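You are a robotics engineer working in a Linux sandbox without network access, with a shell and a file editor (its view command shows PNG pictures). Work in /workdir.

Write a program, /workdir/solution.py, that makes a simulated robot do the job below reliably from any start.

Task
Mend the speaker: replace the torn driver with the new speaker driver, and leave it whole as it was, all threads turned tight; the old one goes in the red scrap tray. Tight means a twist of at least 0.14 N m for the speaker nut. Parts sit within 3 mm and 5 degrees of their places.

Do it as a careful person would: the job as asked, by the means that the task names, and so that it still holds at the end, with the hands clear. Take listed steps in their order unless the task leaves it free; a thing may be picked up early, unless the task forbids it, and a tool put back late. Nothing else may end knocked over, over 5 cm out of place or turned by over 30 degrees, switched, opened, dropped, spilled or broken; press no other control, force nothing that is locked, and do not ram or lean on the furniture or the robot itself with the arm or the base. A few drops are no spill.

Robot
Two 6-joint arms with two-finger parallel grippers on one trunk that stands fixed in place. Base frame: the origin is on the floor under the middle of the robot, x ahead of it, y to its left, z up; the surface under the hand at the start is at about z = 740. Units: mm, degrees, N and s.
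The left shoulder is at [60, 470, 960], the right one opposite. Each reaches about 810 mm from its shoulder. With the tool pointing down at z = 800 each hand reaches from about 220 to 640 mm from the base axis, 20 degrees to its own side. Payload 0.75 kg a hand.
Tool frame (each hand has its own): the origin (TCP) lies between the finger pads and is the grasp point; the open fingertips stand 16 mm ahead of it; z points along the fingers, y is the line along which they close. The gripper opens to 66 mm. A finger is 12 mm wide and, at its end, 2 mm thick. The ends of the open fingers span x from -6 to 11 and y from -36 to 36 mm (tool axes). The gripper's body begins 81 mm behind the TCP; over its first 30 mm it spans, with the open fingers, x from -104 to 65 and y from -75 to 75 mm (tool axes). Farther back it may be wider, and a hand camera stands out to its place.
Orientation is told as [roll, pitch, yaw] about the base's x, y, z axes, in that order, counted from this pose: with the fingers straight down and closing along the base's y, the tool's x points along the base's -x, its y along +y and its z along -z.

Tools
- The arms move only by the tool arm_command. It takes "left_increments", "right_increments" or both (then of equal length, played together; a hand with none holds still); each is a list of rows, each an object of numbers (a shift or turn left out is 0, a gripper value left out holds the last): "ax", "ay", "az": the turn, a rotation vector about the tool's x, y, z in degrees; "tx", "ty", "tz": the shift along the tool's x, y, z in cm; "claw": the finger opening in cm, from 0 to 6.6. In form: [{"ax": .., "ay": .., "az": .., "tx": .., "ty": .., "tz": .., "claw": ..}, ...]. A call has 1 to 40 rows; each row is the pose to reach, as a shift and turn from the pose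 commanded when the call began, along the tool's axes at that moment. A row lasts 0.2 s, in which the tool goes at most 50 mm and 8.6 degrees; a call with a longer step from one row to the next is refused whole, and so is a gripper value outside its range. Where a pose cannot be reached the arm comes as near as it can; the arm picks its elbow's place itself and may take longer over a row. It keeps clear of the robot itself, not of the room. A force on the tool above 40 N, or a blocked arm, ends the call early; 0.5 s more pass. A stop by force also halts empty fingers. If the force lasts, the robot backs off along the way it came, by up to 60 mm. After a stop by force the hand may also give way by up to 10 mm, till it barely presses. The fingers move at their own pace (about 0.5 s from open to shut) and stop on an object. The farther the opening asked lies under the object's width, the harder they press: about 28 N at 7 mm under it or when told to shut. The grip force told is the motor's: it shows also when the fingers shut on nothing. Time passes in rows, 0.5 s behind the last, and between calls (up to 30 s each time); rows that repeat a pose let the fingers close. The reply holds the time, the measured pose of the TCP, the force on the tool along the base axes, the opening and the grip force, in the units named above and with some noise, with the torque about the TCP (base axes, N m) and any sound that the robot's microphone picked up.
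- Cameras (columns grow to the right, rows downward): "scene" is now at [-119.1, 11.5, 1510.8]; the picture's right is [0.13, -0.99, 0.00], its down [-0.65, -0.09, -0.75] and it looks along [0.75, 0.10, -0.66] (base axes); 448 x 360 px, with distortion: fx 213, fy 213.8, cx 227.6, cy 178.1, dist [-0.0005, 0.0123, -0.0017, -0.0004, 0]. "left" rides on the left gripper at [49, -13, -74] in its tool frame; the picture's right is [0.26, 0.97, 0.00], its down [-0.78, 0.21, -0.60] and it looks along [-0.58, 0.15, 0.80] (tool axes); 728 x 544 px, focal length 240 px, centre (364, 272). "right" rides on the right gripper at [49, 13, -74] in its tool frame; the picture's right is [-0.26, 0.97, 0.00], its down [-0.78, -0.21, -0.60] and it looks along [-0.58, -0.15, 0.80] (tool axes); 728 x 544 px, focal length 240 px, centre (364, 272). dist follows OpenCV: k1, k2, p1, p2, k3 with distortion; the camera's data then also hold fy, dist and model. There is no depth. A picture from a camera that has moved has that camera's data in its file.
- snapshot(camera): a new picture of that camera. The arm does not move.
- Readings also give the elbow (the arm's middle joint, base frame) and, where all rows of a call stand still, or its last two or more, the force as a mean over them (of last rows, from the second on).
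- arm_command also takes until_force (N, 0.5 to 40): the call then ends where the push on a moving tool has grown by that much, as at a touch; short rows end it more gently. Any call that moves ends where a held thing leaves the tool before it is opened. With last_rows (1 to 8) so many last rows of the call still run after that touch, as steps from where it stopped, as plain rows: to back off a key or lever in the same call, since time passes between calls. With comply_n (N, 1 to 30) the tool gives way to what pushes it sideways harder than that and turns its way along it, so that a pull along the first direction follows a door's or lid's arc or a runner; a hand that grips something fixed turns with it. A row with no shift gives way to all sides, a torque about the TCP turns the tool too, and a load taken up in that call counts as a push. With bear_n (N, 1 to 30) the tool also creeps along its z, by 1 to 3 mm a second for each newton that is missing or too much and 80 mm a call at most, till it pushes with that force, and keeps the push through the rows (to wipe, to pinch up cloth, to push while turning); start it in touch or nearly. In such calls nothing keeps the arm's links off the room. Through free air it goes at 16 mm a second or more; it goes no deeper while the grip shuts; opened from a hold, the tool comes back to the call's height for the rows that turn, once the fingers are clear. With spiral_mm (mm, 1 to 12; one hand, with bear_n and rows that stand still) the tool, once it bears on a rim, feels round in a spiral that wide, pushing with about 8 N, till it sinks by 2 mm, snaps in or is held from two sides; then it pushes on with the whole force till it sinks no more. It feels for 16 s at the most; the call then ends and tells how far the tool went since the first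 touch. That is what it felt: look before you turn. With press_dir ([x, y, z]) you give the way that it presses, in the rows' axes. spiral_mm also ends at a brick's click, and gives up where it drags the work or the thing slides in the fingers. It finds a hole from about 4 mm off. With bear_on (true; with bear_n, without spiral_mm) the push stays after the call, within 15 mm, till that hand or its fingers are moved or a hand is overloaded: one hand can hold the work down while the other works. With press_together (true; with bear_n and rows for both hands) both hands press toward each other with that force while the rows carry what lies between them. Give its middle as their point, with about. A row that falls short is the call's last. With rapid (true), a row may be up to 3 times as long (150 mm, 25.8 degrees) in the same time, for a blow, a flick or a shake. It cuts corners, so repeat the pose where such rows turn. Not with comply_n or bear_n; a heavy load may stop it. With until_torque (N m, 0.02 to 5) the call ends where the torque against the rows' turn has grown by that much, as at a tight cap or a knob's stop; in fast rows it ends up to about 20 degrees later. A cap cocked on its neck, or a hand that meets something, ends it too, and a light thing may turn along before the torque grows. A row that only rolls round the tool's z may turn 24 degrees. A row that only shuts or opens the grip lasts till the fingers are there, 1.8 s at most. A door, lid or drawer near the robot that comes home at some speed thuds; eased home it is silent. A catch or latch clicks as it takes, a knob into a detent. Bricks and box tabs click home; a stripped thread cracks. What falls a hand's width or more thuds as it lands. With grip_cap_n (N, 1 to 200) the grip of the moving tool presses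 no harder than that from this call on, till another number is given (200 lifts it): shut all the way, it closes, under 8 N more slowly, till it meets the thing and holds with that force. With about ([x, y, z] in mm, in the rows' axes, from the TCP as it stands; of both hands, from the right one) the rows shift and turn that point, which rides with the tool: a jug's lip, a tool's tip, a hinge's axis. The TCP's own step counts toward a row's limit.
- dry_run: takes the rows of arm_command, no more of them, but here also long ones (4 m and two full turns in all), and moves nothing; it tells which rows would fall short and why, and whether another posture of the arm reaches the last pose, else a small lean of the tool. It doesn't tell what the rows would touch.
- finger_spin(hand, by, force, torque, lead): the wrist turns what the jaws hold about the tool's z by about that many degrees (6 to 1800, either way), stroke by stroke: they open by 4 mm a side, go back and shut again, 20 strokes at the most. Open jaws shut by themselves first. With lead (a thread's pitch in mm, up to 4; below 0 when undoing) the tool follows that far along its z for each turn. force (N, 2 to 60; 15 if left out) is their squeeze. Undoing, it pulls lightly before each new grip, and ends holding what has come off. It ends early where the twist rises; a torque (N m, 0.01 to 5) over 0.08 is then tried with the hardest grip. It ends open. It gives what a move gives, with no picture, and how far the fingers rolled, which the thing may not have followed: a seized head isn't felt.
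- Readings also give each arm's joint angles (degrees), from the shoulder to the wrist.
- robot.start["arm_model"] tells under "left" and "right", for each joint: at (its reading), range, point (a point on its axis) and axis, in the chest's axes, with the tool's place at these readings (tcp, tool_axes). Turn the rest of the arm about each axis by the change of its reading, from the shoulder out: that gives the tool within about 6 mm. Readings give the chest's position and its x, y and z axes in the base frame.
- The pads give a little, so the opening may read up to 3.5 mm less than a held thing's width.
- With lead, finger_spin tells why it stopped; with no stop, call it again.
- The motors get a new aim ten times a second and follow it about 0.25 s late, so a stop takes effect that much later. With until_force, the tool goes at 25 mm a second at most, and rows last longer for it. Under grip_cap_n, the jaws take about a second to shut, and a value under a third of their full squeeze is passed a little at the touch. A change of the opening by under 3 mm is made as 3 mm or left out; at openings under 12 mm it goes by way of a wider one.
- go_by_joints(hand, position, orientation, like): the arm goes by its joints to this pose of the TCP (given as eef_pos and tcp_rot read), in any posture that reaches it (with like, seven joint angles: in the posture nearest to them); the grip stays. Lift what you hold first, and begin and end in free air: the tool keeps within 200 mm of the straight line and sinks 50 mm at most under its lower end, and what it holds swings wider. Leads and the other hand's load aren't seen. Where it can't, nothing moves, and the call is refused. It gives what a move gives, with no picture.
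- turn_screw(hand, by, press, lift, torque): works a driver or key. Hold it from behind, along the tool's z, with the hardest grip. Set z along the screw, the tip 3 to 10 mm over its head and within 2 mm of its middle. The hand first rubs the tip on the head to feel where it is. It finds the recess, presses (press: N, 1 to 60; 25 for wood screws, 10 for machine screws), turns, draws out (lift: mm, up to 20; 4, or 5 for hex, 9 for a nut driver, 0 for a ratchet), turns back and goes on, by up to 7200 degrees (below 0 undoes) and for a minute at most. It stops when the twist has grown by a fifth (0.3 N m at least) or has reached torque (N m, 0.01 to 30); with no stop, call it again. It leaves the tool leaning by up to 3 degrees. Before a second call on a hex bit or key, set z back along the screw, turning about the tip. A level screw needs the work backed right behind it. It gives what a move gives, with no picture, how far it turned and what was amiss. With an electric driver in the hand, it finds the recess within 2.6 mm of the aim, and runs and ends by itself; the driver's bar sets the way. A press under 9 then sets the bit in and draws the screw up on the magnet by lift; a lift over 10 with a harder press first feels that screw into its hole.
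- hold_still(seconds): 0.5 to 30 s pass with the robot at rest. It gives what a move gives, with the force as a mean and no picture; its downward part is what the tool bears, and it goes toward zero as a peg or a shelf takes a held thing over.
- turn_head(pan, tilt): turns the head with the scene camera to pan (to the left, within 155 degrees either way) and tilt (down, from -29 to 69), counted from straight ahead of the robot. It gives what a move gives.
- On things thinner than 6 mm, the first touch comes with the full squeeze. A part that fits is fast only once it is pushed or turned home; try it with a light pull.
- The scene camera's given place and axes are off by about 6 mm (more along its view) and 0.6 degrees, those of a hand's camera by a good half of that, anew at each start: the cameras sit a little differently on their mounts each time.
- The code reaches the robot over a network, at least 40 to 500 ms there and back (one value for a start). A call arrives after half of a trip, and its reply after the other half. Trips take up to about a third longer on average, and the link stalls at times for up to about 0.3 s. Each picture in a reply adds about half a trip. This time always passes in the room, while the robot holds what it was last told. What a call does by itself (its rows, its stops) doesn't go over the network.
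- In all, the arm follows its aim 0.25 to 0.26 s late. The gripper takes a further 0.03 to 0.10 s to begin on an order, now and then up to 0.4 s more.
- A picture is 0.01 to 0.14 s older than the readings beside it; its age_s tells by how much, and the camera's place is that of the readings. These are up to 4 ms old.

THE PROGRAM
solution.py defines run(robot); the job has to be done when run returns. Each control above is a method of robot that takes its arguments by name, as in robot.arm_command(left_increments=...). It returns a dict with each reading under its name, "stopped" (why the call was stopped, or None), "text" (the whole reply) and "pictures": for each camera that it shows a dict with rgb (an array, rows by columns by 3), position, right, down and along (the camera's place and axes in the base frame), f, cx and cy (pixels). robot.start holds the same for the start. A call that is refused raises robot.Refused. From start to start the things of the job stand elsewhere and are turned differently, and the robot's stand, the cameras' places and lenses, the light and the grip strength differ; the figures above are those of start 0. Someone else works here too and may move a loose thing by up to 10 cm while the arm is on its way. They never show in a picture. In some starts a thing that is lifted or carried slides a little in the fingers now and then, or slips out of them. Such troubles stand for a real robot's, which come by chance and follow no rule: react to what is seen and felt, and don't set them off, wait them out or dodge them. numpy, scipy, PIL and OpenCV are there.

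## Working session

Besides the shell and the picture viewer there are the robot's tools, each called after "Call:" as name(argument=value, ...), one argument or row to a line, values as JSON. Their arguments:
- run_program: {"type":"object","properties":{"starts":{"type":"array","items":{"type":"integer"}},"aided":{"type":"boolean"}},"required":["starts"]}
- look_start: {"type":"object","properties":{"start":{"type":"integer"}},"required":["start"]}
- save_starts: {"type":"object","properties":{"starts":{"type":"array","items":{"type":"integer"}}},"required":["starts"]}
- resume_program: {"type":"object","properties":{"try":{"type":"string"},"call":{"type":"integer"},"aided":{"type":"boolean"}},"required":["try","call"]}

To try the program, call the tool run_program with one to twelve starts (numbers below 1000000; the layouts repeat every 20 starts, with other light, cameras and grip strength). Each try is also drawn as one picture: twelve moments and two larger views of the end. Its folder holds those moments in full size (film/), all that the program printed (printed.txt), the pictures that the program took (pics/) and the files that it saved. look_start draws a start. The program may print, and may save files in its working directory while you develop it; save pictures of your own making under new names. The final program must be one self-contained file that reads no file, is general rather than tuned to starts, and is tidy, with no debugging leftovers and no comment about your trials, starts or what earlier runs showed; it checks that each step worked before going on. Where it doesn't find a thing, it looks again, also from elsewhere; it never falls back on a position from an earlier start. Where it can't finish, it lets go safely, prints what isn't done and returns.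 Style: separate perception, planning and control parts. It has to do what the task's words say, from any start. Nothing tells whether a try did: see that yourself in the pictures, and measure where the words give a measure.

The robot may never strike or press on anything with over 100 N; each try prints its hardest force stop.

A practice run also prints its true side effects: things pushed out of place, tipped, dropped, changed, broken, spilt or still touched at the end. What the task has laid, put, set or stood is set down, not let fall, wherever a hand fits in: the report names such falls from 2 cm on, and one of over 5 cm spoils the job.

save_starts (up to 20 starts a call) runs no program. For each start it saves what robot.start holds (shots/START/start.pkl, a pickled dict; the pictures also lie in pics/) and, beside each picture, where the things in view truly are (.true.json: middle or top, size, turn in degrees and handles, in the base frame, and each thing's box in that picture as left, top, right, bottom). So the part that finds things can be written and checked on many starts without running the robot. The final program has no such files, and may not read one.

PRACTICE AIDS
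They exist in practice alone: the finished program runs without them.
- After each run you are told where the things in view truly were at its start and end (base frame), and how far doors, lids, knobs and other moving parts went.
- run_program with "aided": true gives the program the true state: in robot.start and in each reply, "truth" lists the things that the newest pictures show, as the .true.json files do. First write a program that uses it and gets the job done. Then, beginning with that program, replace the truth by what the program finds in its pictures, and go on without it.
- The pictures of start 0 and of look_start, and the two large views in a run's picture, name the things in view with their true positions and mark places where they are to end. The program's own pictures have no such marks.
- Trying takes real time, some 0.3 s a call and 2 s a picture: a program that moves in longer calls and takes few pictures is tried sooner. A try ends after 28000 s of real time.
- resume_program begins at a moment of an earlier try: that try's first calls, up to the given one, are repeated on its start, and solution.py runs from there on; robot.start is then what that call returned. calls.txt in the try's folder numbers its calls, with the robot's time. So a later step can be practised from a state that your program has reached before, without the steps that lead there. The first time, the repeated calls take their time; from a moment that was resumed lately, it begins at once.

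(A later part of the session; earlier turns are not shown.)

```bash
cd /workdir && cat src/10_geometry.py src/22_parts.py src/23_kit.py src/30_plan.py
```

```text
"""Mend the speaker: open it, swap the torn driver for the new one and close it again.

Units are mm, degrees, N and s; places are in the robot's base frame.
"""
import re

import cv2
import numpy as np
from scipy.optimize import least_squares
from scipy.spatial import ConvexHull
from scipy.spatial.transform import Rotation

# =============================================================================
# Geometry
# =============================================================================

UP = np.array([0.0, 0.0, 1.0])
TOOL_DOWN = np.diag([-1.0, 1.0, -1.0])


class Trouble(Exception):
    """A step did not work."""


class Slipped(Trouble):
    """A thing has left the fingers at this place."""

    def __init__(self, thing, place):
        super().__init__(f"the {thing.name} slipped out of the fingers")
        self.thing, self.place = thing, place


class Hemmed(Trouble):
    """No hand can take a thing from where it is to where it belongs."""

    def __init__(self, thing):
        super().__init__(f"the {thing.name} is out of reach")
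        self.thing = thing


def unit(v):
    v = np.asarray(v, float)
    return v / np.maximum(np.linalg.norm(v, axis=-1, keepdims=True), 1e-12)


def turn(vector):
    """Rotation matrix of a rotation vector in degrees."""
    return cv2.Rodrigues(np.radians(np.asarray(vector, float)))[0]


def turn_vector(matrix):
    return Rotation.from_matrix(matrix).as_rotvec(degrees=True)


def wrap(angle, period=360.0):
    return (angle + period / 2) % period - period / 2


class Pose:
    """A rigid placement: position p and axes R (as columns)."""

    def __init__(self, p=(0, 0, 0), R=None):
        self.p = np.array(p, float)
        self.R = np.eye(3) if R is None else np.array(R, float)

    @staticmethod
    def level(p, yaw=0.0):
        return Pose(p, turn(UP * yaw))

    @property
    def yaw(self):
        return float(np.degrees(np.arctan2(self.R[1, 0], self.R[0, 0])))

    @property
    def tilt(self):
        return float(np.degrees(np.arccos(min(1.0, abs(self.R[2, 2])))))

    def __matmul__(self, other):
        return Pose(self.p + self.R @ other.p, self.R @ other.R)

    def inverse(self):
        return Pose(-self.R.T @ self.p, self.R.T)

    def apply(self, points):
        return np.asarray(points, float) @ self.R.T + self.p

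    def local(self, points):
        return (np.asarray(points, float) - self.p) @ self.R

    def shifted(self, by):
        return Pose(self.p + by, self.R)

    def raised(self, by):
        return self.shifted(UP * by)

    def spun(self, by):
        return Pose(self.p, turn(UP * by) @ self.R)

    def moved(self, step):
        """Shifted by step[:3] and turned about its own origin by step[3:], in the outer axes."""
        return Pose(self.p + step[:3], turn(step[3:]) @ self.R)

    def step_to(self, other):
        return np.r_[other.p - self.p, turn_vector(other.R @ self.R.T)]


def tool_pose(p, yaw=0.0, lean=0.0):
    """Fingers down, turned by yaw; lean swings them forward, away from the camera's side."""
    return Pose(p, turn(UP * yaw) @ turn([0, -lean, 0]) @ TOOL_DOWN)


class Solid:
    """A convex body, used to tell what it hides from a camera and what comes near it."""

    def __init__(self, corners, margin=0.0):
        self.planes = ConvexHull(np.asarray(corners, float)).equations - [0, 0, 0, margin]

    @staticmethod
    def box(half_x, half_y, bottom, top, margin=0.0):
        return Solid([(x, y, z) for x in (-half_x, half_x) for y in (-half_y, half_y)
                      for z in (bottom, top)], margin)

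    @staticmethod
    def drum(radius, bottom, top, margin=0.0):
        angles = np.radians(np.arange(0, 360, 30))
        return Solid([(radius * np.cos(a), radius * np.sin(a), z) for a in angles
                      for z in (bottom, top)], margin)

    def gaps(self, pose, points):
        """About how far these points lie outside the body."""
        return (pose.local(points) @ self.planes[:, :3].T + self.planes[:, 3]).max(axis=-1)

    def hides(self, pose, eye, points):
        eye, points = pose.local(eye), pose.local(points)
        start = self.planes[:, :3] @ eye + self.planes[:, 3]
        rate = (points - eye) @ self.planes[:, :3].T
        rate[np.abs(rate) < 1e-9] = 1e-9
        crossing = -start / rate
        enter = np.where(rate < 0, crossing, 0.0).max(axis=1)
        leave = np.where(rate > 0, crossing, 1.0).min(axis=1)
        return np.maximum(enter, 0.0) < np.minimum(leave, 1.0)


class Chain:
    """Kinematics of one arm, from the model that the robot tells."""

    JOINTS = [0, 1, 3, 4, 5, 6]

    def __init__(self, start, side):
        model = start["arm_model"][side]
        chest = Pose(start["chest position"], np.array(start["chest axes"], float).T)
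        self.rest = np.array(model["at"], float)[self.JOINTS]
        self.limits = np.array(model["range"], float)[self.JOINTS]
        self.points = chest.apply(np.array(model["point"])[self.JOINTS])
        self.axes = unit(np.array(model["axis"])[self.JOINTS] @ chest.R.T)
        u, _, v = np.linalg.svd(chest.R @ np.array(model["tool_axes"]).T)
        self.tool = Pose(chest.apply(model["tcp"]), u @ v)
        self.shoulder = self.points[1]

    def forward(self, q):
        """The tool's pose and how it changes (mm, degrees) per degree of each joint."""
        R, p = np.eye(3), np.zeros(3)
        points, axes = np.zeros((6, 3)), np.zeros((6, 3))
        for i in range(6):
            points[i], axes[i] = R @ self.points[i] + p, R @ self.axes[i]
            R = R @ turn(self.axes[i] * (q[i] - self.rest[i]))
            p = points[i] - R @ self.points[i]
        tool = Pose(p, R) @ self.tool
        return tool, np.vstack([np.radians(np.cross(axes, tool.p - points).T), axes.T])

    def pose(self, q):
        return self.forward(q)[0]

    def solve(self, pose, seed):
        """Joint angles near the seed for this pose, or None if there are none."""
        q = np.array(seed, float)
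        for _ in range(40):
            tool, jacobian = self.forward(q)
            error = tool.step_to(pose)
            if np.abs(error).max() < 2e-3:
                return q
            step = np.linalg.solve(jacobian.T @ jacobian + 1e-4 * np.eye(6), jacobian.T @ error)
            q += step * min(1.0, 20.0 / np.abs(step).max())
        return None

    def wrist(self, pose):
        """The way from the shoulder to the wrist with the tool in this pose."""
        return pose.p - pose.R[:, 2] * np.linalg.norm(self.tool.p - self.points[4]) - self.shoulder

    def posture(self, pose):
        """The elbow-up posture for this pose, or None if it is out of reach."""
        wrist = self.wrist(pose)
        heading = np.degrees(np.arctan2(wrist[1], wrist[0])) * np.sign(self.axes[0, 2])
        seed = np.array([heading, 20.0, 85.0, 0.0, 70.0, 0.0])
        twist = turn_vector(self.pose(seed).R.T @ pose.R)[2]
        seed[5] = twist * np.sign(self.axes[5] @ self.tool.R[:, 2])
        q = self.solve(pose, seed)
        if q is not None:
            q[[3, 5]] = wrap(q[[3, 5]])
        return q

    def slack(self, q):
        """Degrees that this posture keeps from the nearest joint limit."""
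        if q is None:
            return -np.inf
        return float(min((q - self.limits[:, 0]).min(), (self.limits[:, 1] - q).min()))


# =============================================================================
# Perception: what the parts look like
# =============================================================================

TABLE, BOARD = 740.0, 750.0
TRAY_FLOOR = 4.0
SEAM = 46.0              # heights over the speaker's foot: where the grille meets the body,
DECK = 51.0              # the deck with the wells,
PLATE_SEAT = 61.0        # the underside of the clamp plate,
NUT_SEAT = 70.0          # its top,
STUD_TOP = 79.0          # and the tips of the studs
GRILLE_HEIGHT, PLATE_HEIGHT, DRIVER_HEIGHT, NUT_HEIGHT = 42.0, 9.0, 26.0, 12.0
DRIVER_SEAT = PLATE_SEAT - DRIVER_HEIGHT
WELL_X, STUD_X = 27.0, 70.0
THREAD, PITCH = 5.0, 0.8  # how far a nut rises till it is free, and with each turn

SOLID, DARK, TEAL, BRIGHT, BRASS, BROWN, RED = range(7)


class Outline:
    """Points on a part's edges, in its own frame (origin under its middle, x along it).

    Each edge parts a high from a low region of one colour layer; high and low lead from the
    edge into them, at most by depth. An edge counts only where its wall faces the camera.
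    """

    FIELDS = ("points", "tangents", "high", "low", "wall", "depth", "layer")

    def __init__(self, *fields):
        for name, values in zip(self.FIELDS, fields):
            setattr(self, name, values)

    def __add__(self, other):
        return Outline(*(np.concatenate([getattr(self, n), getattr(other, n)]) for n in self.FIELDS))

    def __getitem__(self, chosen):
        return Outline(*(getattr(self, n)[chosen] for n in self.FIELDS))

    def __len__(self):
        return len(self.points)

    def at(self, x, z):
        moved = self[:]
        moved.points = self.points + [x, 0, z]
        return moved

    def faces(self, eye):
        """Which edges show from these eye positions, given in the part's frame."""
        towards = unit(np.asarray(eye)[..., None, :] - self.points)
        from_above = (towards[..., 2] > 0.12) | (self.high[:, 2] != 0)
        return from_above & (((towards * self.wall).sum(axis=-1) > 0.06) | ~self.wall.any(axis=1))


def edge(kind, layer, z, radius, half_x=None, half_y=None, depth=8.0):
    """A level edge round a circle or a rounded rectangle.

    Kinds: "face" bounds a top, "hole" an opening in it, "far" a top where it stands out against
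    the background, "foot" and "brim" the lower and upper end of a wall's colour.
    """
    straight = np.array([(half_x or radius) - radius, (half_y or radius) - radius])
    per_corner = int(np.clip(radius / 1.3, 3, 9))
    points, normals = [], []
    for quarter, corner in enumerate(([1, 1], [-1, 1], [-1, -1], [1, -1])):
        for angle in np.radians(90 * (quarter + (np.arange(per_corner) + 0.5) / per_corner)):
            normals.append([np.cos(angle), np.sin(angle)])
            points.append(straight * corner + radius * np.array(normals[-1]))
    for axis, spacing in ((0, 3.0), (1, 7.0)):
        length = straight[1 - axis]
        for sign in (1, -1):
            for along in np.linspace(-length, length, int(2 * length / spacing)):
                normals.append(np.roll([sign, 0], axis))
                points.append(np.roll([sign * (straight[axis] + radius), along], axis))
    count = len(points)
    out, up = np.c_[normals, np.zeros(count)], np.tile(UP, (count, 1))
    high, low, wall = {"face": (-out, out, 0 * out), "hole": (out, -out, 0 * out), "far": (-out, out, -out),
                       "foot": (up, out, out), "brim": (-up, up, out)}[kind]
    return Outline(np.c_[points, np.full(count, z)], np.cross(UP, out), high, low, wall,
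                   np.full(count, depth), np.full(count, layer))


def ends(outline):
    return outline[np.abs(outline.tangents[:, 1]) > 0.5]


def sides(outline):
    return outline[np.abs(outline.tangents[:, 1]) <= 0.5]


CASE = (6.0, 90.0, 27.8)
GRILLE = edge("far", DARK, GRILLE_HEIGHT - 1, *CASE, depth=20) + edge("foot", DARK, 0, *CASE, depth=20)
PLATE_TOP = (sides(edge("face", BRIGHT, PLATE_HEIGHT, 5.8, 83.0, 23.0))
             + ends(edge("far", BRIGHT, PLATE_HEIGHT, 5.8, 83.0, 23.0))
             + edge("hole", BRIGHT, PLATE_HEIGHT, 15.8, depth=5).at(WELL_X, 0)
             + edge("hole", BRIGHT, PLATE_HEIGHT, 15.8, depth=5).at(-WELL_X, 0))
PLATE = PLATE_TOP + edge("far", SOLID, PLATE_HEIGHT, 5.8, 83.0, 23.0) + edge("foot", SOLID, 0, 5.8, 83.0, 23.0)
NUT = edge("far", BRASS, NUT_HEIGHT - 0.5, 11.0, depth=6) + edge("foot", BRASS, 0.8, 11.0, depth=6)
CONE = edge("hole", BRIGHT, DRIVER_HEIGHT - 0.8, 16.2, depth=2) + edge("face", BRIGHT, DRIVER_HEIGHT - 1.9, 5.1, depth=4)
DRIVER = CONE + edge("far", SOLID, DRIVER_HEIGHT - 0.6, 20.0, depth=10)
TORN_TOP = edge("hole", BROWN, DRIVER_HEIGHT - 0.8, 16.2, depth=2) + edge("far", BROWN, DRIVER_HEIGHT - 0.4, 20.0, depth=2)
TORN = TORN_TOP + edge("foot", BROWN, 16.3, 20.0, depth=2)
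TRAY = edge("far", RED, 20.0, 8.0, 45.0, 50.0, depth=20) + edge("foot", RED, 0, 8.0, 45.0, 50.0, depth=15)

FOOT = edge("foot", TEAL, 0, *CASE, depth=20)
CLOSED = FOOT + edge("brim", TEAL, SEAM, *CASE, depth=20) + edge("far", DARK, SEAM + GRILLE_HEIGHT - 1, *CASE, depth=20)
NEAR_END = ends(edge("brim", TEAL, SEAM, 4.0, 87.3, 25.0, depth=6))
PLATED = FOOT + NEAR_END + PLATE_TOP.at(0, PLATE_SEAT)
BARE = (FOOT + NEAR_END + sides(edge("far", DARK, SEAM, 6.0, 89.5, 27.3, depth=20))
        + ends(edge("far", DARK, DECK - 0.7, 4.0, 87.3, 25.0, depth=20)))
WELL = edge("face", TEAL, DECK - 0.5, 14.2, depth=6)


class Thing:
    """A thing of the job: its looks, its size, how it is gripped and where it is."""

    def __init__(self, name, outline, size, tip_z=0.0, weight=0.0, seat=None):
        self.name, self.outline, self.weight = name, outline, weight
        self.tip_z = tip_z                          # how far over its foot the fingertips hold it
        self.half, self.height = np.array(size[:2]) / 2, size[2]
        self.width, self.round = size[1], size[0] == size[1]
        self.solid = (Solid.drum(self.half[0], 0, self.height, 1.0) if self.round
                      else Solid.box(*self.half, 0, self.height, 1.0))
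        self.pose = None                            # where it stands; None while it is unseen, held or seated
        self.seat = seat and Pose(seat)             # its place in the speaker's frame
        self.seated = seat is not None
        self.proud = 0.0                            # how far over that place it stands
        self.perch = None                           # its pose in the speaker's frame while it lies loose on it


class Kit:
    """The things of the job, and which of them sit in the speaker."""

    def __init__(self):
        self.speaker = Thing("speaker", CLOSED, (180, 56, SEAM + GRILLE_HEIGHT), 33.0, 7.5)
        self.grille = Thing("grille", GRILLE, (180, 56, GRILLE_HEIGHT), 10.0, 1.0, (0, 0, SEAM))
        self.plate = Thing("clamp plate", PLATE, (166, 46, PLATE_HEIGHT), 1.5, 0.5, (0, 0, PLATE_SEAT))
        self.nuts = [Thing("nut", NUT, (22, 22, NUT_HEIGHT), 2.0, 0.2, (x, 0, NUT_SEAT)) for x in (-STUD_X, STUD_X)]
        self.torn = Thing("torn driver", TORN, (40, 40, DRIVER_HEIGHT), 18.5, 0.5)
        self.spare = Thing("new driver", DRIVER, (40, 40, DRIVER_HEIGHT), 18.5, 0.5)
        self.tray = Thing("scrap tray", TRAY, (90, 100, 20.0))
        self.things = [self.speaker, self.grille, self.plate, *self.nuts, self.torn, self.spare, self.tray]

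    def where(self, thing):
        inside = thing.seat.raised(thing.proud) if thing.seated else thing.perch
        return self.speaker.pose @ inside if inside else thing.pose

    def standing(self, *but):
        return [thing for thing in self.things if thing.pose is not None and thing not in but]

    def footprints(self, *but):
        return [(thing, thing.pose) for thing in self.standing(*but)]

    def screens(self, *but):
        """The solids that may hide something, with their poses."""
        return [(thing.solid, self.where(thing)) for thing in self.things
                if thing not in but and (thing.pose or thing.perch and self.speaker.pose)]

    def likes(self, part):
        """The solids, with their poses, of what sits in the speaker and could be taken for this part."""
        if part is self.spare and part.seat:
            return [(Solid.drum(24.0, 0, DRIVER_HEIGHT + 2), self.speaker.pose @ Pose(part.seat.p * [-1, 1, 1]))]
        return [(Solid.drum(15.0, 0, NUT_HEIGHT + 3), self.where(nut)) for nut in self.nuts if nut.seated and part in self.nuts]

    def twin_at(self, thing, point):
        """Does another thing of the same looks lie at about this point?"""
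        return any(other.outline is thing.outline and np.linalg.norm((other.pose.p - point)[:2]) < 25
                   for other in self.standing(thing))

    def landings(self, part):
        """The heights at which a part may come to lie on the speaker, each with its play."""
        if part in self.nuts:
            return [(NUT_SEAT, 0.5), (STUD_TOP, 0.5)]
        if part.round:
            return [(DECK, 0.5), (PLATE_SEAT, 0.5)]
        return [(level, 7.0) for level in np.arange(part.seat.p[2], STUD_TOP + 6, 14)]

    def set_well(self, x):
        """Notes which well holds the torn driver."""
        self.torn.seat = self.spare.seat = Pose((x, 0, DRIVER_SEAT))
        self.set_seated(self.torn, True)

    def set_seated(self, thing, seated):
        """Notes that a part has gone into the speaker or come out, which changes the speaker's looks."""
        thing.seated, thing.pose, thing.perch = seated, None, None
        self.speaker.outline = CLOSED if self.grille.seated else PLATED if self.plate.seated else BARE
        if self.speaker.outline is BARE and self.torn.seat:
            x = self.torn.seat.p[0]
            well = (TORN_TOP.at(x, DRIVER_SEAT) if self.torn.seated
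                    else CONE.at(x, DRIVER_SEAT) if self.spare.seated else WELL.at(x, 0))
            self.speaker.outline = BARE + CONE.at(-x, DRIVER_SEAT) + well

    def lodge(self, part, pose):
        """Notes where a part has come to lie, in the speaker's frame: in its seat, or loose."""
        error, nut = pose.p - part.seat.p, part in self.nuts
        self.set_seated(part, np.linalg.norm(error[:2]) < 3 and error[2] < 3 + nut * (THREAD - 1) and pose.tilt < 6.5)
        part.proud = float(np.clip(error[2], 0, nut * THREAD))
        part.perch = None if part.seated else pose


# =============================================================================
# Planning: where things go
# =============================================================================

WORK_PLACE = (355.0, 95.0)      # both hands reach the speaker here
RELAY_PLACE = (330.0, 20.0)     # and small parts about here
CELL = 5.0


class Bench:
    """Where there is room on the board, from a view of the scene camera."""

    def __init__(self, view, kit):
        self.kit = kit
        x, y = np.meshgrid(np.arange(200, 680, CELL), np.arange(-330, 600, CELL), indexing="ij")
        self.cells = np.dstack([x, y, np.full(x.shape, BOARD)])
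        green = cv2.medianBlur(np.uint8(view.layer_at(self.cells, SOLID) < 0.5), 5)
        _, labels, stats, _ = cv2.connectedComponentsWithStats(green)
        if len(stats) < 2:
            raise Trouble("the work board was not found")
        green = labels == 1 + stats[1:, cv2.CC_STAT_AREA].argmax()
        board = cv2.fillConvexPoly(np.zeros(x.shape, np.uint8), cv2.convexHull(np.argwhere(green)[:, ::-1].astype(np.int32)), 1)
        self.board = board
        hidden = ~view.shows(self.cells.reshape(-1, 3), kit.screens(kit.tray)).reshape(x.shape)
        free = cv2.morphologyEx(np.uint8(green | hidden), cv2.MORPH_CLOSE, np.ones((15, 15), np.uint8)) & board
        self.free = free & np.roll(free, -6, axis=0)    # keeps off what stands at the back

    def level(self, point):
        """The height at which a thing lies that has come down at this point."""
        distances = np.linalg.norm(self.cells[..., :2] - point[:2], axis=2)
        return BOARD if self.board.flat[distances.argmin()] else TABLE + TRAY_FLOOR / 2

    def covered(self, footprints):
        """The cells under any of these things at these poses."""
        cover = np.zeros(self.free.shape, bool)
        for thing, pose in footprints:
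            cover |= (np.abs(pose.local(self.cells)[..., :2]) <= thing.half + CELL / 2).all(axis=2)
        return np.uint8(cover)

    def place(self, thing, near, usable, footprints=(), yaws=(90.0, 0.0), margin=22.0):
        """The free place for a thing that is nearest to a point and passes a test, or None."""
        cover = self.covered(self.kit.footprints(thing) + list(footprints))
        places = []
        for rank, yaw in enumerate(yaws):
            half = thing.half[::-1] if yaw else thing.half
            snug, roomy, apart = (np.ones(2 * np.ceil((half + extra) / CELL).astype(int) + 1, np.uint8) for extra in (3, 14, margin))
            fits = cv2.erode(self.free, snug, borderValue=0) > cv2.dilate(cover, apart)
            costs = np.linalg.norm(self.cells[..., :2] - near, axis=2) + 40 * rank
            costs += (120 if thing.round else 25) * (1 - cv2.erode(self.free, roomy, borderValue=0))
            places += [(costs[i, j], yaw, *self.cells[i, j]) for i, j in 2 * np.argwhere(fits[::2, ::2])]
        poses = (Pose.level(point, yaw) for _, yaw, *point in sorted(places))
        return next((pose for pose in poses if usable(pose)), None)

    def work_place(self, footprints=(), usable=lambda pose: True):
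        """Where the speaker is worked on: on the board, clear of these footprints and near where both hands reach."""
        cover = cv2.dilate(self.covered(footprints), np.ones((17, 41), np.uint8))
        fits = cv2.erode(self.free, np.ones((15, 39), np.uint8), borderValue=0) > cover
        for point in sorted(self.cells[fits], key=lambda point: np.linalg.norm(point[:2] - WORK_PLACE)):
            if usable(Pose.level(point, 90.0)):
                return Pose.level(point, 90.0)
        raise Trouble("there is no room on the work board")


def berth(thing):
    """Footprints that keep other things far enough from a thing for the fingers to get round it."""
    ends = (-45, 0, 45) if thing.round else (0,)
    return [(thing, thing.pose @ Pose((x, y, 0))) for x in ends for y in (-45, 0, 45)]


def neighbour(kit, thing):
    """The movable thing that stands nearest to this one, if that is near enough to be in the way."""
    axis = thing.pose.apply(np.linspace(-1, 1, 9)[:, None] * [thing.half[0] - thing.half[1], 0, 0] + UP)
    gaps = {other: other.solid.gaps(other.pose, axis).min() - thing.half[1] for other in kit.standing(thing, kit.tray)}
    return min((other for other in gaps if gaps[other] < 55), key=gaps.get, default=None)


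def touches(thing, footprints, margin=10.0):
    """Does a round thing stand within margin of any of these things at these poses?"""
    return any(other.solid.gaps(pose, thing.pose.p + UP) < thing.half[0] + margin for other, pose in footprints)


def work_footprints(kit, work):
    """What has to be clear for opening the speaker: its place and the lane of the hand that holds it down."""
    return [(kit.speaker, work @ Pose((x, y, 0))) for x, y in ((5, -17), (5, 17), (-85, -17), (-85, 17))]


def gateway(kit, hand, start, goal, height):
    """The poses by which a carried part leaves or nears the speaker's flank, so that it is over the speaker only briefly."""
    speaker = kit.speaker
    if hand.held is None or speaker.pose is None:
        return []
    inner, outer = sorted((start, goal), key=lambda pose: np.abs(speaker.pose.local(pose.p)[:2] / speaker.half).max())
    inside, outside = speaker.pose.local([inner.p, outer.p])
    if (np.abs(inside[:2]) > speaker.half).any() or abs(outside[0] - inside[0]) < 25:
        return []
    flank = speaker.half[1] + hand.held.half[1] + 8
    gates = [Pose(speaker.pose.apply([inside[0], y, height - speaker.pose.p[2]]), inner.R) for y in (flank, -flank)]
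    return [min(gates, key=lambda gate: np.linalg.norm(gate.p - outer.p) + 5 * np.linalg.norm(hand.within_reach(gate).p - gate.p))]


def skyline(kit, start, end):
    """The height of what stands near the way between two points."""
    way = np.linspace(start, end, 20)
    tops = [thing.pose.p[2] + thing.height for thing in kit.standing()
            if thing.solid.gaps(thing.pose, way * [1, 1, 0] + UP * (thing.pose.p[2] + 1)).min() < 130]
    return max(tops + [BOARD])


# =============================================================================
# Planning: how things are gripped
# =============================================================================

OPEN = 66.0
STRETCH = 596.0     # the longest safe way from shoulder to wrist
TRUNK = 160.0       # the hands keep ahead of this x
FINGERTIP = 16.0    # how far ahead of the TCP the fingers end
PAD = 3.0           # the middle of the pads, along the tool's x
BODY_POINTS = np.array([(x, y, -81) for x in np.linspace(-104, 65, 8) for y in np.linspace(-75, 75, 7)]
                       + [(x, y, -68) for x in (35, 62) for y in (-25, 0, 25)])


def grip_pose(thing, spin=0.0, lean=0.0):
    """The tool's pose in the frame of a thing that it grips."""
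    aside = PAD * np.cos(np.radians(lean)) + 10 * np.sin(np.radians(lean))
    return tool_pose(UP * thing.tip_z, spin, lean) @ Pose((-aside, 0, -FINGERTIP))


def opening_for(thing):
    return min(OPEN, thing.width + 16.0)


def finger_points(opening):
    corners = np.minimum(np.vstack(FINGER_PARTS), 42) + [0, opening / 2, 0]
    points = ((corners[:, None] + corners[None]) / 2).reshape(-1, 3)
    return np.vstack([points, points * MIRROR])


def grip_effort(kit, hand, thing, place, grip, margin=6.0):
    """How far the wrist has to roll for a grip on a thing at a place; infinite if it cannot be done with a margin."""
    tool = place @ grip
    if max(np.linalg.norm(hand.chain.wrist(tool.raised(rise))) for rise in (0, 70)) > STRETCH - margin:
        return np.inf
    points = tool.apply(np.vstack([BODY_POINTS, finger_points(opening_for(thing))]))
    if points[:, 0].min() < TRUNK:
        return np.inf
    obstacles = [other for other in kit.standing(thing, kit.tray) if other.solid.gaps(other.pose, place.p + UP) > 0]
    if (hand.held is not thing and thing.solid.gaps(place, tool.apply(BODY_POINTS)).min() < 3
            or any(other.solid.gaps(other.pose, points).min() < 6 for other in obstacles)):
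        return np.inf
    q = hand.chain.posture(tool)
    return abs(q[5]) if hand.chain.slack(q) > 5 and q[4] > 15 else np.inf


class Carry:
    """A plan to take a thing somewhere: the hand, its grip in the thing's frame, the place
    to go to, and by how much more a round thing is turned on the way."""

    def __init__(self, hand, thing, grip, target, spin=0.0):
        self.hand, self.thing, self.grip, self.target, self.spin = hand, thing, grip, target, spin


def plan_carry(kit, hand, thing, target, into_speaker=False):
    """A carry of a thing by this hand to a target, or None.

    On the speaker the hand stands upright, with its camera looking along it.
    """
    source = kit.where(thing)
    spins = range(0, 360, 30) if thing.round else (0, 180)
    leans = (0,) if into_speaker else (0, 15, 25, 33, 42, 50) if thing.round else (0, 10, -10, 20, -20)
    for lean in leans:
        take, give = ({spin: grip_effort(kit, hand, thing, place, grip_pose(thing, spin, lean))
                       for spin in ((0,) if fixed else spins)}
                      for place, fixed in ((source, thing.seated), (target, into_speaker)))
        effort, first, last = min(((take[a] + give[b], a, b) for a in take for b in give if thing.round or a == b))
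        if np.isfinite(effort):
            return Carry(hand, thing, grip_pose(thing, first, lean), target, last - first)
    return None


def can_take(kit, hand, thing, place, margin=6.0):
    """Could this hand, standing upright, pick the thing up from that place?"""
    spins = range(0, 360, 45) if thing.round else (0,)
    return any(np.isfinite(grip_effort(kit, hand, thing, place, grip_pose(thing, spin), margin)) for spin in spins)


def can_work(kit, hand, place):
    """Could this hand turn both nuts of a speaker at that place?"""
    return all(np.isfinite(grip_effort(kit, hand, nut, place @ nut.seat, grip_pose(nut), 15.0)) for nut in kit.nuts)


def can_put(kit, hand, thing, place):
    """Could this hand bring the thing to that place?"""
    if hand.held is thing:
        return np.isfinite(grip_effort(kit, hand, thing, place, hand.hold.inverse(), 0.0))
    if hand.held or kit.where(thing) is None or np.linalg.norm(place.p - hand.chain.shoulder) > 730:
        return False
    return plan_carry(kit, hand, thing, place) is not None


def plan_handing(bench, hands, thing, taker, near, footprints=()):
    """A hand and a free place for it to put a thing, from where the taker can pick it up; or None."""
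    kit = bench.kit
    for giver in sorted(hands, key=lambda hand: np.linalg.norm(hand.chain.shoulder[:2] - near)):
        if giver.held is thing or kit.where(thing) and can_put(kit, giver, thing, kit.where(thing)):
            place = bench.place(thing, near, lambda pose: can_take(kit, taker, thing, pose, 13.0)
                                and can_put(kit, giver, thing, pose), footprints)
            if place:
                return giver, place
    return None


def viewpoint(hand, point, rise, spin=0.0):
    """A pose from which a hand's camera has a point in sight, about rise mm under the fingers."""
    way = (point - hand.chain.shoulder) * [1, 1, 0]
    distance = np.linalg.norm(way)
    back = distance - np.clip(distance, 240.0, 500.0)
    heading = np.degrees(np.arctan2(way[1], way[0]))
    return tool_pose(point - back * unit(way) + UP * rise, heading + spin * (back == 0),
                     np.degrees(np.arctan2(back, rise + 75.0)))


def gripped_pose(thing, seen):
    """A thing's pose in the tool's frame once the fingers have centred and squared it."""
    up = unit(seen.R[:, 2] * [1, 0, 1])
    side = unit(np.cross(up, seen.R[:, 0]) if thing.round else seen.R[:, 1] * [0, 1, 0])
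    return Pose(seen.p * [1, 0, 1], np.c_[np.cross(side, up), side, up])
```

```bash
cd /workdir && cat src/40_control.py src/26_survey.py src/28_sight.py
```

```text
# =============================================================================
# Control: one arm
# =============================================================================

JOINT_PLAY = np.array([0.30, 0.74, 0.22, 0.18, 0.18, 0.35])      # degrees that friction holds a joint back
JOINT_STIFFNESS = np.radians([60, 200, 180, 70, 55, 20])         # N m a degree
MOMENT = 4300.0                                                  # the most that an arm lifts, in N mm about its shoulder
QUIVER_PHASES = np.radians([0, 90, 90, 180, 270, 45])


def eased(count):
    """Shares of a way that start and end gently."""
    shares = np.arange(1, count + 1) / count
    return 0.5 * shares + 0.5 * shares ** 2 * (3 - 2 * shares)


class Link:
    """The robot's controls; notes from the sounds in their replies whether the grille is latched."""

    def __init__(self, robot):
        self.robot, self.start, self.latched = robot, robot.start, True

    def call(self, control, **arguments):
        try:
            reply = getattr(self.robot, control)(**arguments)
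        except self.robot.Refused as refusal:
            raise Trouble(f"a call was refused ({refusal})") from refusal
        for sound in re.findall(r"\b(snap|pop)\b", reply["text"]):
            self.latched = sound == "snap"
        return reply


class Hand:
    """Moves one arm. Poses given to it are true ones: it allows for the joints' misreading,
    for their friction and for their giving way under a load."""

    def __init__(self, link, side):
        self.link, self.side = link, side
        self.chain = Chain(link.start, side)
        self.q = np.array(link.start[side + "_joint angles"], float)[Chain.JOINTS]
        self.offset = np.zeros(6)   # true joint angles less the read ones
        self.lag = np.zeros(6)      # commanded joint angles less the read ones
        self.lift = 0.0             # upward force that the hand is to exert
        self.friction = 1.0         # how much more than usual the joints stick in this posture
        self.held = None            # the thing in the fingers
        self.hold = None            # and its pose in the tool's frame
        self.partner = None         # the other hand
        self.absorb(link.start)
        self.from_camera = told_pose(link.start["pictures"][side]).inverse() @ self.pose

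    def take_angles(self, tool, rough):
        """The tool's pose is told more finely than the joint angles, so these are worked out from it."""
        exact = self.chain.solve(tool, rough)
        q = rough if exact is None or np.abs(exact - rough).max() > 1.5 else exact
        self.lag, self.q = self.lag - (q - self.q), q

    def absorb_picture(self, picture):
        self.take_angles(told_pose(picture) @ self.from_camera, self.q)

    def absorb(self, reply):
        """Takes over the readings of a reply."""
        side = self.side
        axes = Rotation.from_euler("xyz", reply[side + "_tcp_rot"], degrees=True).as_matrix()
        self.take_angles(Pose(reply[side + "_eef_pos"], axes @ TOOL_DOWN),
                         np.array(reply[side + "_joint angles"], float)[Chain.JOINTS])
        self.opening = float(reply[side + "_grip_width"])
        self.force = np.array(reply[side + "_force"], float)
        self.torque = np.array(reply[side + "_ft_torque"], float)
        self.stopped, self.text = reply["stopped"], reply["text"]
        if "commanded pose" in self.text:
            self.lag = np.zeros(6)

    @property
    def pose(self):
        return self.chain.pose(self.q + self.offset)

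    @property
    def pads(self):
        """The point between the middles of the pads."""
        return self.pose.apply([PAD, 0, 0])

    @property
    def twist(self):
        """The torque that the last joint exerts clockwise, seen from above, with its friction."""
        return float(-self.torque @ self.chain.pose(self.q).R[:, 2])

    @property
    def hang(self):
        """How far the hand, with what it holds, reaches down from the TCP."""
        return max(FINGERTIP, -(self.pose.R @ self.hold.p)[2]) if self.held else FINGERTIP

    @property
    def overlap(self):
        """How far the fingertips reach down past the top of the held thing."""
        return self.held.height - self.hold.local([PAD, 0, FINGERTIP])[2]

    def give(self, q):
        """The lag with which the joints exert one newton upward."""
        return np.degrees(self.chain.forward(q)[1][2]) / 1000 / JOINT_STIFFNESS

    def sag(self, q):
        return self.lift * self.give(q)

    def rows(self, commands, opening=None):
        """Rows for arm_command that lead through these commanded joint angles."""
        start = self.chain.pose(self.q + self.lag).inverse()
        rows = []
        for q in commands:
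            step = start @ self.chain.pose(q)
            row = dict(zip(("tx", "ty", "tz", "ax", "ay", "az"),
                           map(float, np.r_[step.p / 10, turn_vector(step.R)])))
            if opening is not None:
                row["claw"] = float(np.clip(opening, 0, OPEN)) / 10
            rows.append(row)
        return rows

    def spaced(self, commands, scale):
        """Splits steps that are too long for one row; rapid rows may be longer by a scale."""
        result, last = [], self.q + self.lag
        for q in commands:
            step = self.chain.pose(last).step_to(self.chain.pose(q))
            count = int(max(np.linalg.norm(step[:3]) / 44, np.linalg.norm(step[3:]) / 7.8,
                            np.abs(q - last).max() / 12) / scale) + 1
            result += [last + (q - last) * k / count for k in range(1, count + 1)]
            last = q
        return result

    def send(self, commands, opening=None, **options):
        """Plays commanded joint angles; False if the robot stopped before their end."""
        commands = self.spaced(commands, 3.0 if "rapid" in options else 1.0)
        for first in range(0, len(commands), 40):
            part = commands[first:first + 40]
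            reply = self.link.call("arm_command", **{self.side + "_increments": self.rows(part, opening)}, **options)
            self.lag = part[-1] - self.q
            self.absorb(reply)
            self.partner.absorb(reply)
            note(f"  {self.side[0]} #{calls()} t={reply['time']} n={len(part)} p={self.pose.p.round(1)} q6={self.q[5]:.0f} lag={self.lag.round(1)} F={self.force} T={self.torque} w={self.opening} g={reply[self.side + '_grasp_force']} {options or ''} {extra(reply)} {brief(reply)}")  # DBG
            if self.held and ("left the tool" in self.text or self.opening < self.held.width - 7):
                thing, self.held, self.lift = self.held, None, 0.0
                raise Slipped(thing, self.pose @ self.hold)
            if "out of reach" in self.text:
                short, self.lag = np.abs(self.lag).max(), self.sag(self.q)
                if short > 6:
                    raise Trouble(f"the {self.side} arm could not go its way")
            if self.stopped:
                break
        return not self.stopped

    def within_reach(self, pose):
        """This pose, drawn towards the shoulder as far as the arm's length and strength need it."""
        wrist = self.chain.wrist(pose)
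        too_far = np.linalg.norm(wrist[:2]) - np.sqrt(max(STRETCH ** 2 - wrist[2] ** 2, 0.0))
        if self.held:
            too_far = max(too_far, np.linalg.norm((pose.p - self.chain.shoulder)[:2]) - MOMENT / self.held.weight)
        return pose.shifted(-unit(wrist * [1, 1, 0]) * max(too_far, 0.0))

    def path(self, goals, pace):
        """Read joint angles, about pace mm apart, along the straight ways from pose to pose."""
        start, q, path = self.pose, self.q + self.offset, []
        for goal in goals:
            near = np.abs(start.step_to(goal)[3:]).max() < 15 and np.linalg.norm(goal.p - start.p) < 100
            end = self.chain.solve(goal, q) if near else self.chain.posture(goal)
            if self.chain.slack(end) < 0:
                raise Trouble(f"the {self.side} hand cannot reach {goal.p.round()}")
            count = int(np.ceil(1.3 * max(np.linalg.norm(goal.p - start.p) / pace, np.abs(end - q).max() / 7, 0.5)))
            for share in eased(count):
                seed = q + (end - q) * share
                straight = self.chain.solve(Pose(start.p + (goal.p - start.p) * share, self.chain.pose(seed).R), seed)
                usable = self.chain.slack(straight) > 0 and np.abs(straight - seed).max() < 40
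                path.append((straight if usable else seed) - self.offset)
            start, q = goal, end
        return path

    def led(self, path):
        """Commands that make the joints follow a path: each leads by its friction's play."""
        commands, last, lead = [], self.q, np.clip(self.lag - self.sag(self.q), -JOINT_PLAY, JOINT_PLAY)
        for q in path:
            moving = np.abs(q - last) > 0.03
            lead, last = np.where(moving, np.sign(q - last) * JOINT_PLAY, lead), np.where(moving, q, last)
            commands.append(q + self.sag(q) + lead)
        return commands

    def reach(self, *goals, pace=30.0, opening=None):
        """Goes straight from pose to pose; the hand may touch something on the way."""
        if not self.send(self.led(self.path(goals, pace)), opening):
            raise Trouble(f"the {self.side} hand was stopped")

    def move(self, *goals, pace=30.0, opening=None):
        """The same through free air, where the joints cannot lag by much."""
        self.reach(*goals, pace=pace, opening=opening)
        sag = self.sag(self.q)
        self.lag = sag + np.clip(self.lag - sag, -2.2 * JOINT_PLAY, 2.2 * JOINT_PLAY)
        self.friction = 1.0

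    def quivering(self, steps):
        """Commands for steps of joint angles, upward force and strength of quiver.

        Quivering frees the joints of their friction: they come to rest at their command, and yield to what guides them.
        """
        return [q + force * self.give(q) + strength * self.friction * JOINT_PLAY * np.sin(np.pi / 3 * k + QUIVER_PHASES)
                for k, (q, force, strength) in enumerate(steps)]

    def glide(self, goal, pace=1.6, calming=16, lift=None):
        """Goes to a pose quivering, changes there to exerting this upward force, and calms down."""
        steps = [(q, self.lift, 1.7) for q in self.path([goal], pace)]
        end = steps[-1][0]
        if lift is not None:
            steps += [(end, force, 1.7) for force in np.linspace(self.lift, lift, 9)]
            self.lift = lift
        steps += [(end, self.lift, strength) for strength in (*np.linspace(1.7, 0.65, calming), 0, 0)]
        if not self.send(self.quivering(steps)):
            raise Trouble(f"the {self.side} hand was stopped")

    def learn_rest(self, kept):
        """At rest in free air, puts most of the lag that is left down to where the command truly stands."""
        sag = self.sag(self.q)
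        self.lag = sag + kept * (self.lag - sag)

    def settle(self, goal, tolerance=1.0, pace=8.0):
        """Comes to rest at a pose, quivering harder as long as it falls short."""
        for attempt, kept in enumerate((0.2, 0.5, 0.5, 0.6)):
            self.friction = max(self.friction, 1 + 0.2 * (attempt - 1))
            self.glide(goal, pace)
            error = self.pose.step_to(goal)
            if error[2] < -9:
                raise Trouble(f"the {self.side} hand has come down on something")
            self.learn_rest(kept)
            note(f"    settle {error.round(1)}")  # DBG
            if np.linalg.norm(error[:2]) < tolerance + 0.7 * attempt and abs(error[2]) < 1.8 + 0.2 * attempt:
                break

    def bear(self, lift, rows=3):
        """Changes the upward force that the hand exerts where it is."""
        before = self.sag(self.q)
        self.lift = lift
        change = self.sag(self.q) - before
        if not self.send([self.q + self.lag + change * (k + 1) / rows for k in range(rows)]):
            self.lift = self.partner.lift = 0.0
            raise Trouble(f"the {self.side} hand was stopped")

    def over(self, centre, angle):
        """Read joint angles with the tool upright, its pads round a point and its last joint at this angle."""
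        q = np.r_[self.q[:5], angle] + self.offset
        axes = self.chain.pose(q).R
        axes = turn(np.degrees(np.cross(axes[:, 2], -UP))) @ axes
        return self.chain.solve(Pose(centre - PAD * axes[:, 0], axes), q) - self.offset

    def arc(self, centre, angle, pace):
        """The way, in steps of about pace degrees, on which the tool turns round a point to this angle."""
        angles = np.linspace(self.q[5], angle, int(abs(angle - self.q[5]) / pace) + 2)
        return [self.over(centre, step) for step in angles[1:]]

    def spin(self, centre, angle, hop=None, **options):
        """Turns the tool briskly round a point and calms down; False if it was stopped.

        With a hop, the tool turns that much higher up and comes down only then.
        """
        path = self.arc(centre + UP * (hop or 0), angle, 21.0)
        calming = len(path)
        if hop is not None:
            path += [self.over(centre + UP * hop * max(share, 0), angle) for share in np.linspace(0.75, -2, 12)]
            calming = 12
        strengths = [*[1.7] * (len(path) - calming), *np.linspace(1.7, 0.65, calming), 0, 0, 0]
        steps = zip(path + path[-1:] * 3, [self.lift] * len(strengths), np.outer(strengths, [1, 1, 1, 1, 1, 0]))
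        return self.send(self.quivering(steps), rapid=True, **options)

    def roll(self, centre, angle, pace, rest=0, **options):
        """Turns the tool steadily round a point and rests for some rows; False if it was stopped."""
        path = self.arc(centre, angle, pace)
        return self.send([q + self.sag(q) for q in path + path[-1:] * rest], **options)

    def grip(self, opening):
        self.send([self.q + self.lag] * 2, opening)


# =============================================================================
# Perception: keeping track of the things and of the arms' misreading
# =============================================================================

MISREADING = np.array([1.5, 1.5, 2.0, 3.0, 3.0, 2.5])    # of each joint, in degrees
DRIFT = np.array([0.012, 0.015, 0.015, 0.02, 0.02, 0.015])  # its change over a degree of travel
LEVEL = [0, 1, 5]                                        # the steps open to a thing that stands
FIT_ERROR = np.array([0.25, 0.25, 0.6, 0.4, 0.4, 0.1])   # of a match, at the thing's top
SIZE_ERROR = 0.0025                                      # of the angle, in radians, that a thing spans


class Survey:
    """A Kalman filter over each joint's misreading and each standing thing's x, y and yaw.

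    Things stand level on known heights, so each look at one also tells how the arm is misread.
    """

    def __init__(self, hands, things):
        self.hands, self.things = hands, things
        self.slots = {hand: 6 * k + np.arange(6) for k, hand in enumerate(hands)}
        self.slots.update({thing: 6 * len(hands) + 3 * k + np.arange(3) for k, thing in enumerate(things)})
        self.doubt = np.diag(np.r_[np.tile(MISREADING ** 2, len(hands)), np.zeros(3 * len(things))])
        self.postures = {hand: hand.q.copy() for hand in hands}

    def follow(self, hand):
        """Allows for the misreading having changed with the posture."""
        travel = np.abs(hand.q - self.postures[hand])
        travel[1:5] += 0.5 * travel[1:].max()
        slot = self.slots[hand]
        self.doubt[slot, slot] += DRIFT ** 2 * travel
        self.postures[hand] = hand.q.copy()

    def distrust(self, hand):
        """Allows for the misreading being other than was thought."""
        slot = self.slots[hand]
        self.doubt[slot, slot] += 0.3 * MISREADING ** 2

    def carried(self, hand, point):
        """The step that each degree of misreading gives to a point that rides with the hand."""
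        tool, jacobian = hand.chain.forward(hand.q + hand.offset)
        jacobian[:3] += np.radians(np.cross(jacobian[3:].T, point - tool.p).T)
        slopes = np.zeros((6, len(self.doubt)))
        slopes[:, self.slots[hand]] = jacobian
        return slopes

    def apparent(self, hand, thing):
        """How each unknown moves the thing as the hand's camera sees it."""
        slopes = -self.carried(hand, thing.pose.p)
        slopes[LEVEL, self.slots[thing]] = 1.0
        return slopes

    def spread(self, hand, thing):
        """The covariance of the step from where the camera should see the thing to where it does."""
        slopes, errors = self.apparent(hand, thing), np.diag(FIT_ERROR)
        errors[:3, 3:] = np.radians(np.cross(errors[3:, 3:], -0.8 * thing.height * UP).T)
        sight = thing.pose.p - hand.pose.apply(nominal_mount(hand.side).p)
        depth = np.r_[sight * np.linalg.norm(sight) * SIZE_ERROR / thing.half.max(), 0, 0, 0]
        return slopes @ self.doubt @ slopes.T + errors @ errors.T + np.outer(depth, depth)

    def place(self, thing, pose, error, hand=None):
        """Starts a thing afresh at a pose, which may have been told by a hand."""
        thing.pose = Pose.level(pose.p, pose.yaw)
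        change = np.eye(len(self.doubt))
        change[self.slots[thing]] = self.carried(hand, pose.p)[LEVEL] if hand else 0.0
        self.doubt = change @ self.doubt @ change.T
        self.loosen(thing, error)

    def face(self, thing, yaw):
        """Of a long thing's two like ends, counts as its front the one that points nearer to yaw."""
        thing.pose = Pose.level(thing.pose.p, yaw + wrap(thing.pose.yaw - yaw, 180.0))

    def loosen(self, thing, error):
        """Allows for the thing having shifted by about error mm, and turned to match."""
        slot = self.slots[thing]
        self.doubt[slot, slot] += np.square([error, error, 0.0 if thing.round else min(0.7 * error, 20.0)])

    def swing(self, thing, pivot, angle):
        """Allows for the thing having turned by about this angle round a point."""
        step = angle * np.r_[np.radians(np.cross(UP, thing.pose.p - pivot))[:2], 1.0]
        self.doubt[np.ix_(self.slots[thing], self.slots[thing])] += np.outer(step, step)

    def learn(self, hand, thing, match):
        """Takes in a match from the picture that this hand has just taken."""
        seen = hand.pose.inverse() @ match.pose
        total = np.zeros(len(self.doubt))
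        for _ in range(3):
            slopes = self.apparent(hand, thing)
            step = thing.pose.step_to(hand.pose @ seen) + slopes @ total
            gain = self.doubt @ slopes.T @ np.linalg.inv(np.eye(6) + match.weight @ self.spread(hand, thing))
            change = gain @ (match.weight @ step + match.pull) - total
            self.shift(change)
            total += change
        self.doubt -= gain @ match.weight @ slopes @ self.doubt
        self.doubt = (self.doubt + self.doubt.T) / 2

    def shift(self, change):
        for hand in self.hands:
            hand.offset = hand.offset + change[self.slots[hand]]
        for thing in self.things:
            if thing.pose is not None:
                x, y, yaw = change[self.slots[thing]]
                thing.pose = thing.pose.moved(np.array([x, y, 0, 0, 0, yaw]))


# =============================================================================
# Perception: looking
# =============================================================================

FAIR, SURE = 0.5, 0.72      # merits of a match: enough where a thing is expected, and anywhere
REGION = Pose((450.0, 0.0, 0.0))


class Sight:
    """Takes pictures and keeps the survey up to date with them."""

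    def __init__(self, link, survey, kit):
        self.link, self.survey, self.kit = link, survey, kit
        self.mounts = {hand: fit_mount(hand.side, link.start["pictures"][hand.side], hand.opening)
                       for hand in survey.hands}
        self.boards = {}

    def picture(self, camera):
        reply = self.link.call("snapshot", camera=camera)
        picture = reply["pictures"][camera]
        board = board_colour(picture["rgb"])
        if board is not None:
            self.boards[camera] = board
        return reply, picture, self.boards.get(camera, BOARD_COLOUR)

    def overview(self):
        """A view of the scene camera."""
        _, picture, board = self.picture("scene")
        return View(picture, told_pose(picture), board)

    def spot(self, view, thing, level):
        """Looks for a thing in a view of the scene camera, and enters its rough place."""
        screens = self.kit.screens(thing)
        matches = [find(view, thing.outline, pose, [7, 7, 1, 0.3, 0.3, 0 if thing.round else 6], screens)
                   for pose in sweep(view, thing, REGION.raised(level).spun(90), 520, screens)]
        best = max(matches, key=lambda match: match.merit, default=Match(None))
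        note("SPOT", thing.name, [(m.pose.p[:2].round(), round(m.pose.yaw), m.count, round(m.share, 2)) for m in matches])  # DBG
        if best.merit >= FAIR:
            self.survey.place(thing, Pose.level([*best.pose.p[:2], level], best.pose.yaw), 20.0)
        return best.merit >= FAIR

    def view(self, hand):
        """A view of a hand's camera."""
        reply, picture, board = self.picture(hand.side)
        hand.absorb_picture(picture)
        self.survey.follow(hand)
        if self.mounts[hand][1] < 0.7 and hand.held is None:
            self.mounts[hand] = max(self.mounts[hand], fit_mount(hand.side, picture, hand.opening), key=lambda fit: fit[1])
        mount = self.mounts[hand][0]
        view = View(picture, hand.pose @ mount, board, [(solid, mount.inverse()) for solid in finger_solids(hand.opening)])
        view.raw = (picture, hand.q.copy(), reply.get("truth"))  # DBG
        return view

    def in_sight(self, hand, view, thing):
        """Poses the view by what is known now; returns what may hide the thing in it."""
        view.camera = hand.pose @ self.mounts[hand][0]
        held = [(hand.held.solid, hand.pose @ hand.hold)] if hand.held else []
        return self.kit.screens(thing) + held

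    def observe(self, hand, view, thing, radius=130.0):
        """Looks for a standing thing where it should be, then round about; tells whether it was found."""
        screens, spread = self.in_sight(hand, view, thing), self.survey.spread(hand, thing)
        match = find(view, thing.outline, thing.pose, spread, screens)
        if match.merit < SURE and radius:
            wider = spread + np.diag(np.square([8, 8, 0, 0, 0, 0 if thing.round else 6]))
            others = [find(view, thing.outline, pose, wider, screens)
                      for pose in sweep(view, thing, thing.pose, radius, screens)]
            others = [other for other in others if other.merit > max(SURE, match.merit + 0.1)
                      and not self.kit.twin_at(thing, other.pose.p)]
            match = max([match] + others, key=lambda one: one.merit)
        step = thing.pose.step_to(match.pose)
        surprise = step @ np.linalg.solve(spread, step)
        show(view, hand, thing, thing.outline, match, screens, f"step {step.round(1)} surprise {surprise:.0f}")  # DBG
        if match.merit < (SURE if surprise > 30 else FAIR):
            return False
        if step[2:5] @ np.linalg.solve(spread[2:5, 2:5], step[2:5]) > 20:
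            self.survey.distrust(hand)
        if surprise > 30:
            self.survey.place(thing, Pose.level([*match.pose.p[:2], thing.pose.p[2]], match.pose.yaw), 20.0, hand)
        self.survey.learn(hand, thing, match)
        verify(view, hand, thing)  # DBG
        return True

    def look(self, hand, thing, radius=130.0):
        return self.observe(hand, self.view(hand), thing, radius)

    def inspect(self, hand, view, standing=False):
        """Finds how the held thing lies in the fingers; tells whether it was found.

        A picture tells little about distance. So a thing that still stands keeps its known
        height, and one that has been carried is taken to have slid along the fingers.
        """
        view.camera = self.mounts[hand][0]
        best = Match(hand.hold)
        spreads = (([2.5, 0.3, 0.2, 0.5, 0.5, 0.7], [8, 0.5, 0.5, 1.5, 1.5, 1.5]) if standing else
                   ([0.3, 0.2, 1.5, 0.4, 0.8, 0.5], [3, 0.5, 6, 1.5, 10, 1.5]))
        for spread in spreads:
            match = find(view, hand.held.outline, hand.hold, spread)
            best = match if match.merit > best.merit + 0.08 else best
            if best.merit > SURE:
                break
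        show(view, hand, hand.held, hand.held.outline, best, (), f"held {hand.hold.step_to(best.pose).round(1)}")  # DBG
        if best.merit >= FAIR:
            hand.hold = best.pose
        return best.merit >= FAIR

    def lodged(self, hand, view, part, anywhere=False):
        """A part's pose in the speaker's frame, near its seat or anywhere on top; None if it does not show there."""
        speaker, outline = self.kit.speaker, part.outline[part.outline.layer != SOLID]
        self.in_sight(hand, view, speaker)
        screens = self.kit.screens(speaker, part) + self.kit.likes(part)
        guesses = [(speaker.pose @ part.seat.raised(part.proud), [2.5, 2.5, 6, 3, 3, 2])]
        for level, play in self.kit.landings(part) if anywhere else ():
            guesses += [(pose, [4, 4, play, play + 1, play + 1, 6])
                        for pose in sweep(view, part, speaker.pose.raised(level), 95, screens, 2)]
        matches = [find(view, outline, pose, np.multiply(spread, [1] * 5 + [not part.round]), screens)
                   for pose, spread in guesses]
        match = max(matches, key=lambda one: one.merit)
        pose = speaker.pose.inverse() @ match.pose
        show(view, hand, part, outline, match, screens, f"part {part.seat.step_to(pose).round(1)}")  # DBG
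        on_top = (np.abs(pose.p[:2]) < speaker.half + 5).all() and pose.p[2] > part.seat.p[2] - 6
        return pose if on_top and match.merit > FAIR + 0.05 else None

    def torn_well(self, hand, view):
        """Along the open speaker, where the torn driver sits; None if neither well shows it."""
        self.in_sight(hand, view, self.kit.speaker)
        merits = {x: find(view, TORN_TOP.at(x, DRIVER_SEAT), self.kit.speaker.pose, [2, 2, 1, 0.5, 0.5, 1]).merit
                  for x in (-WELL_X, WELL_X)}
        note("WELLS", merits)  # DBG
        best = max(merits, key=merits.get)
        return best if merits[best] > max(FAIR, merits[-best] + 0.2) else None
```

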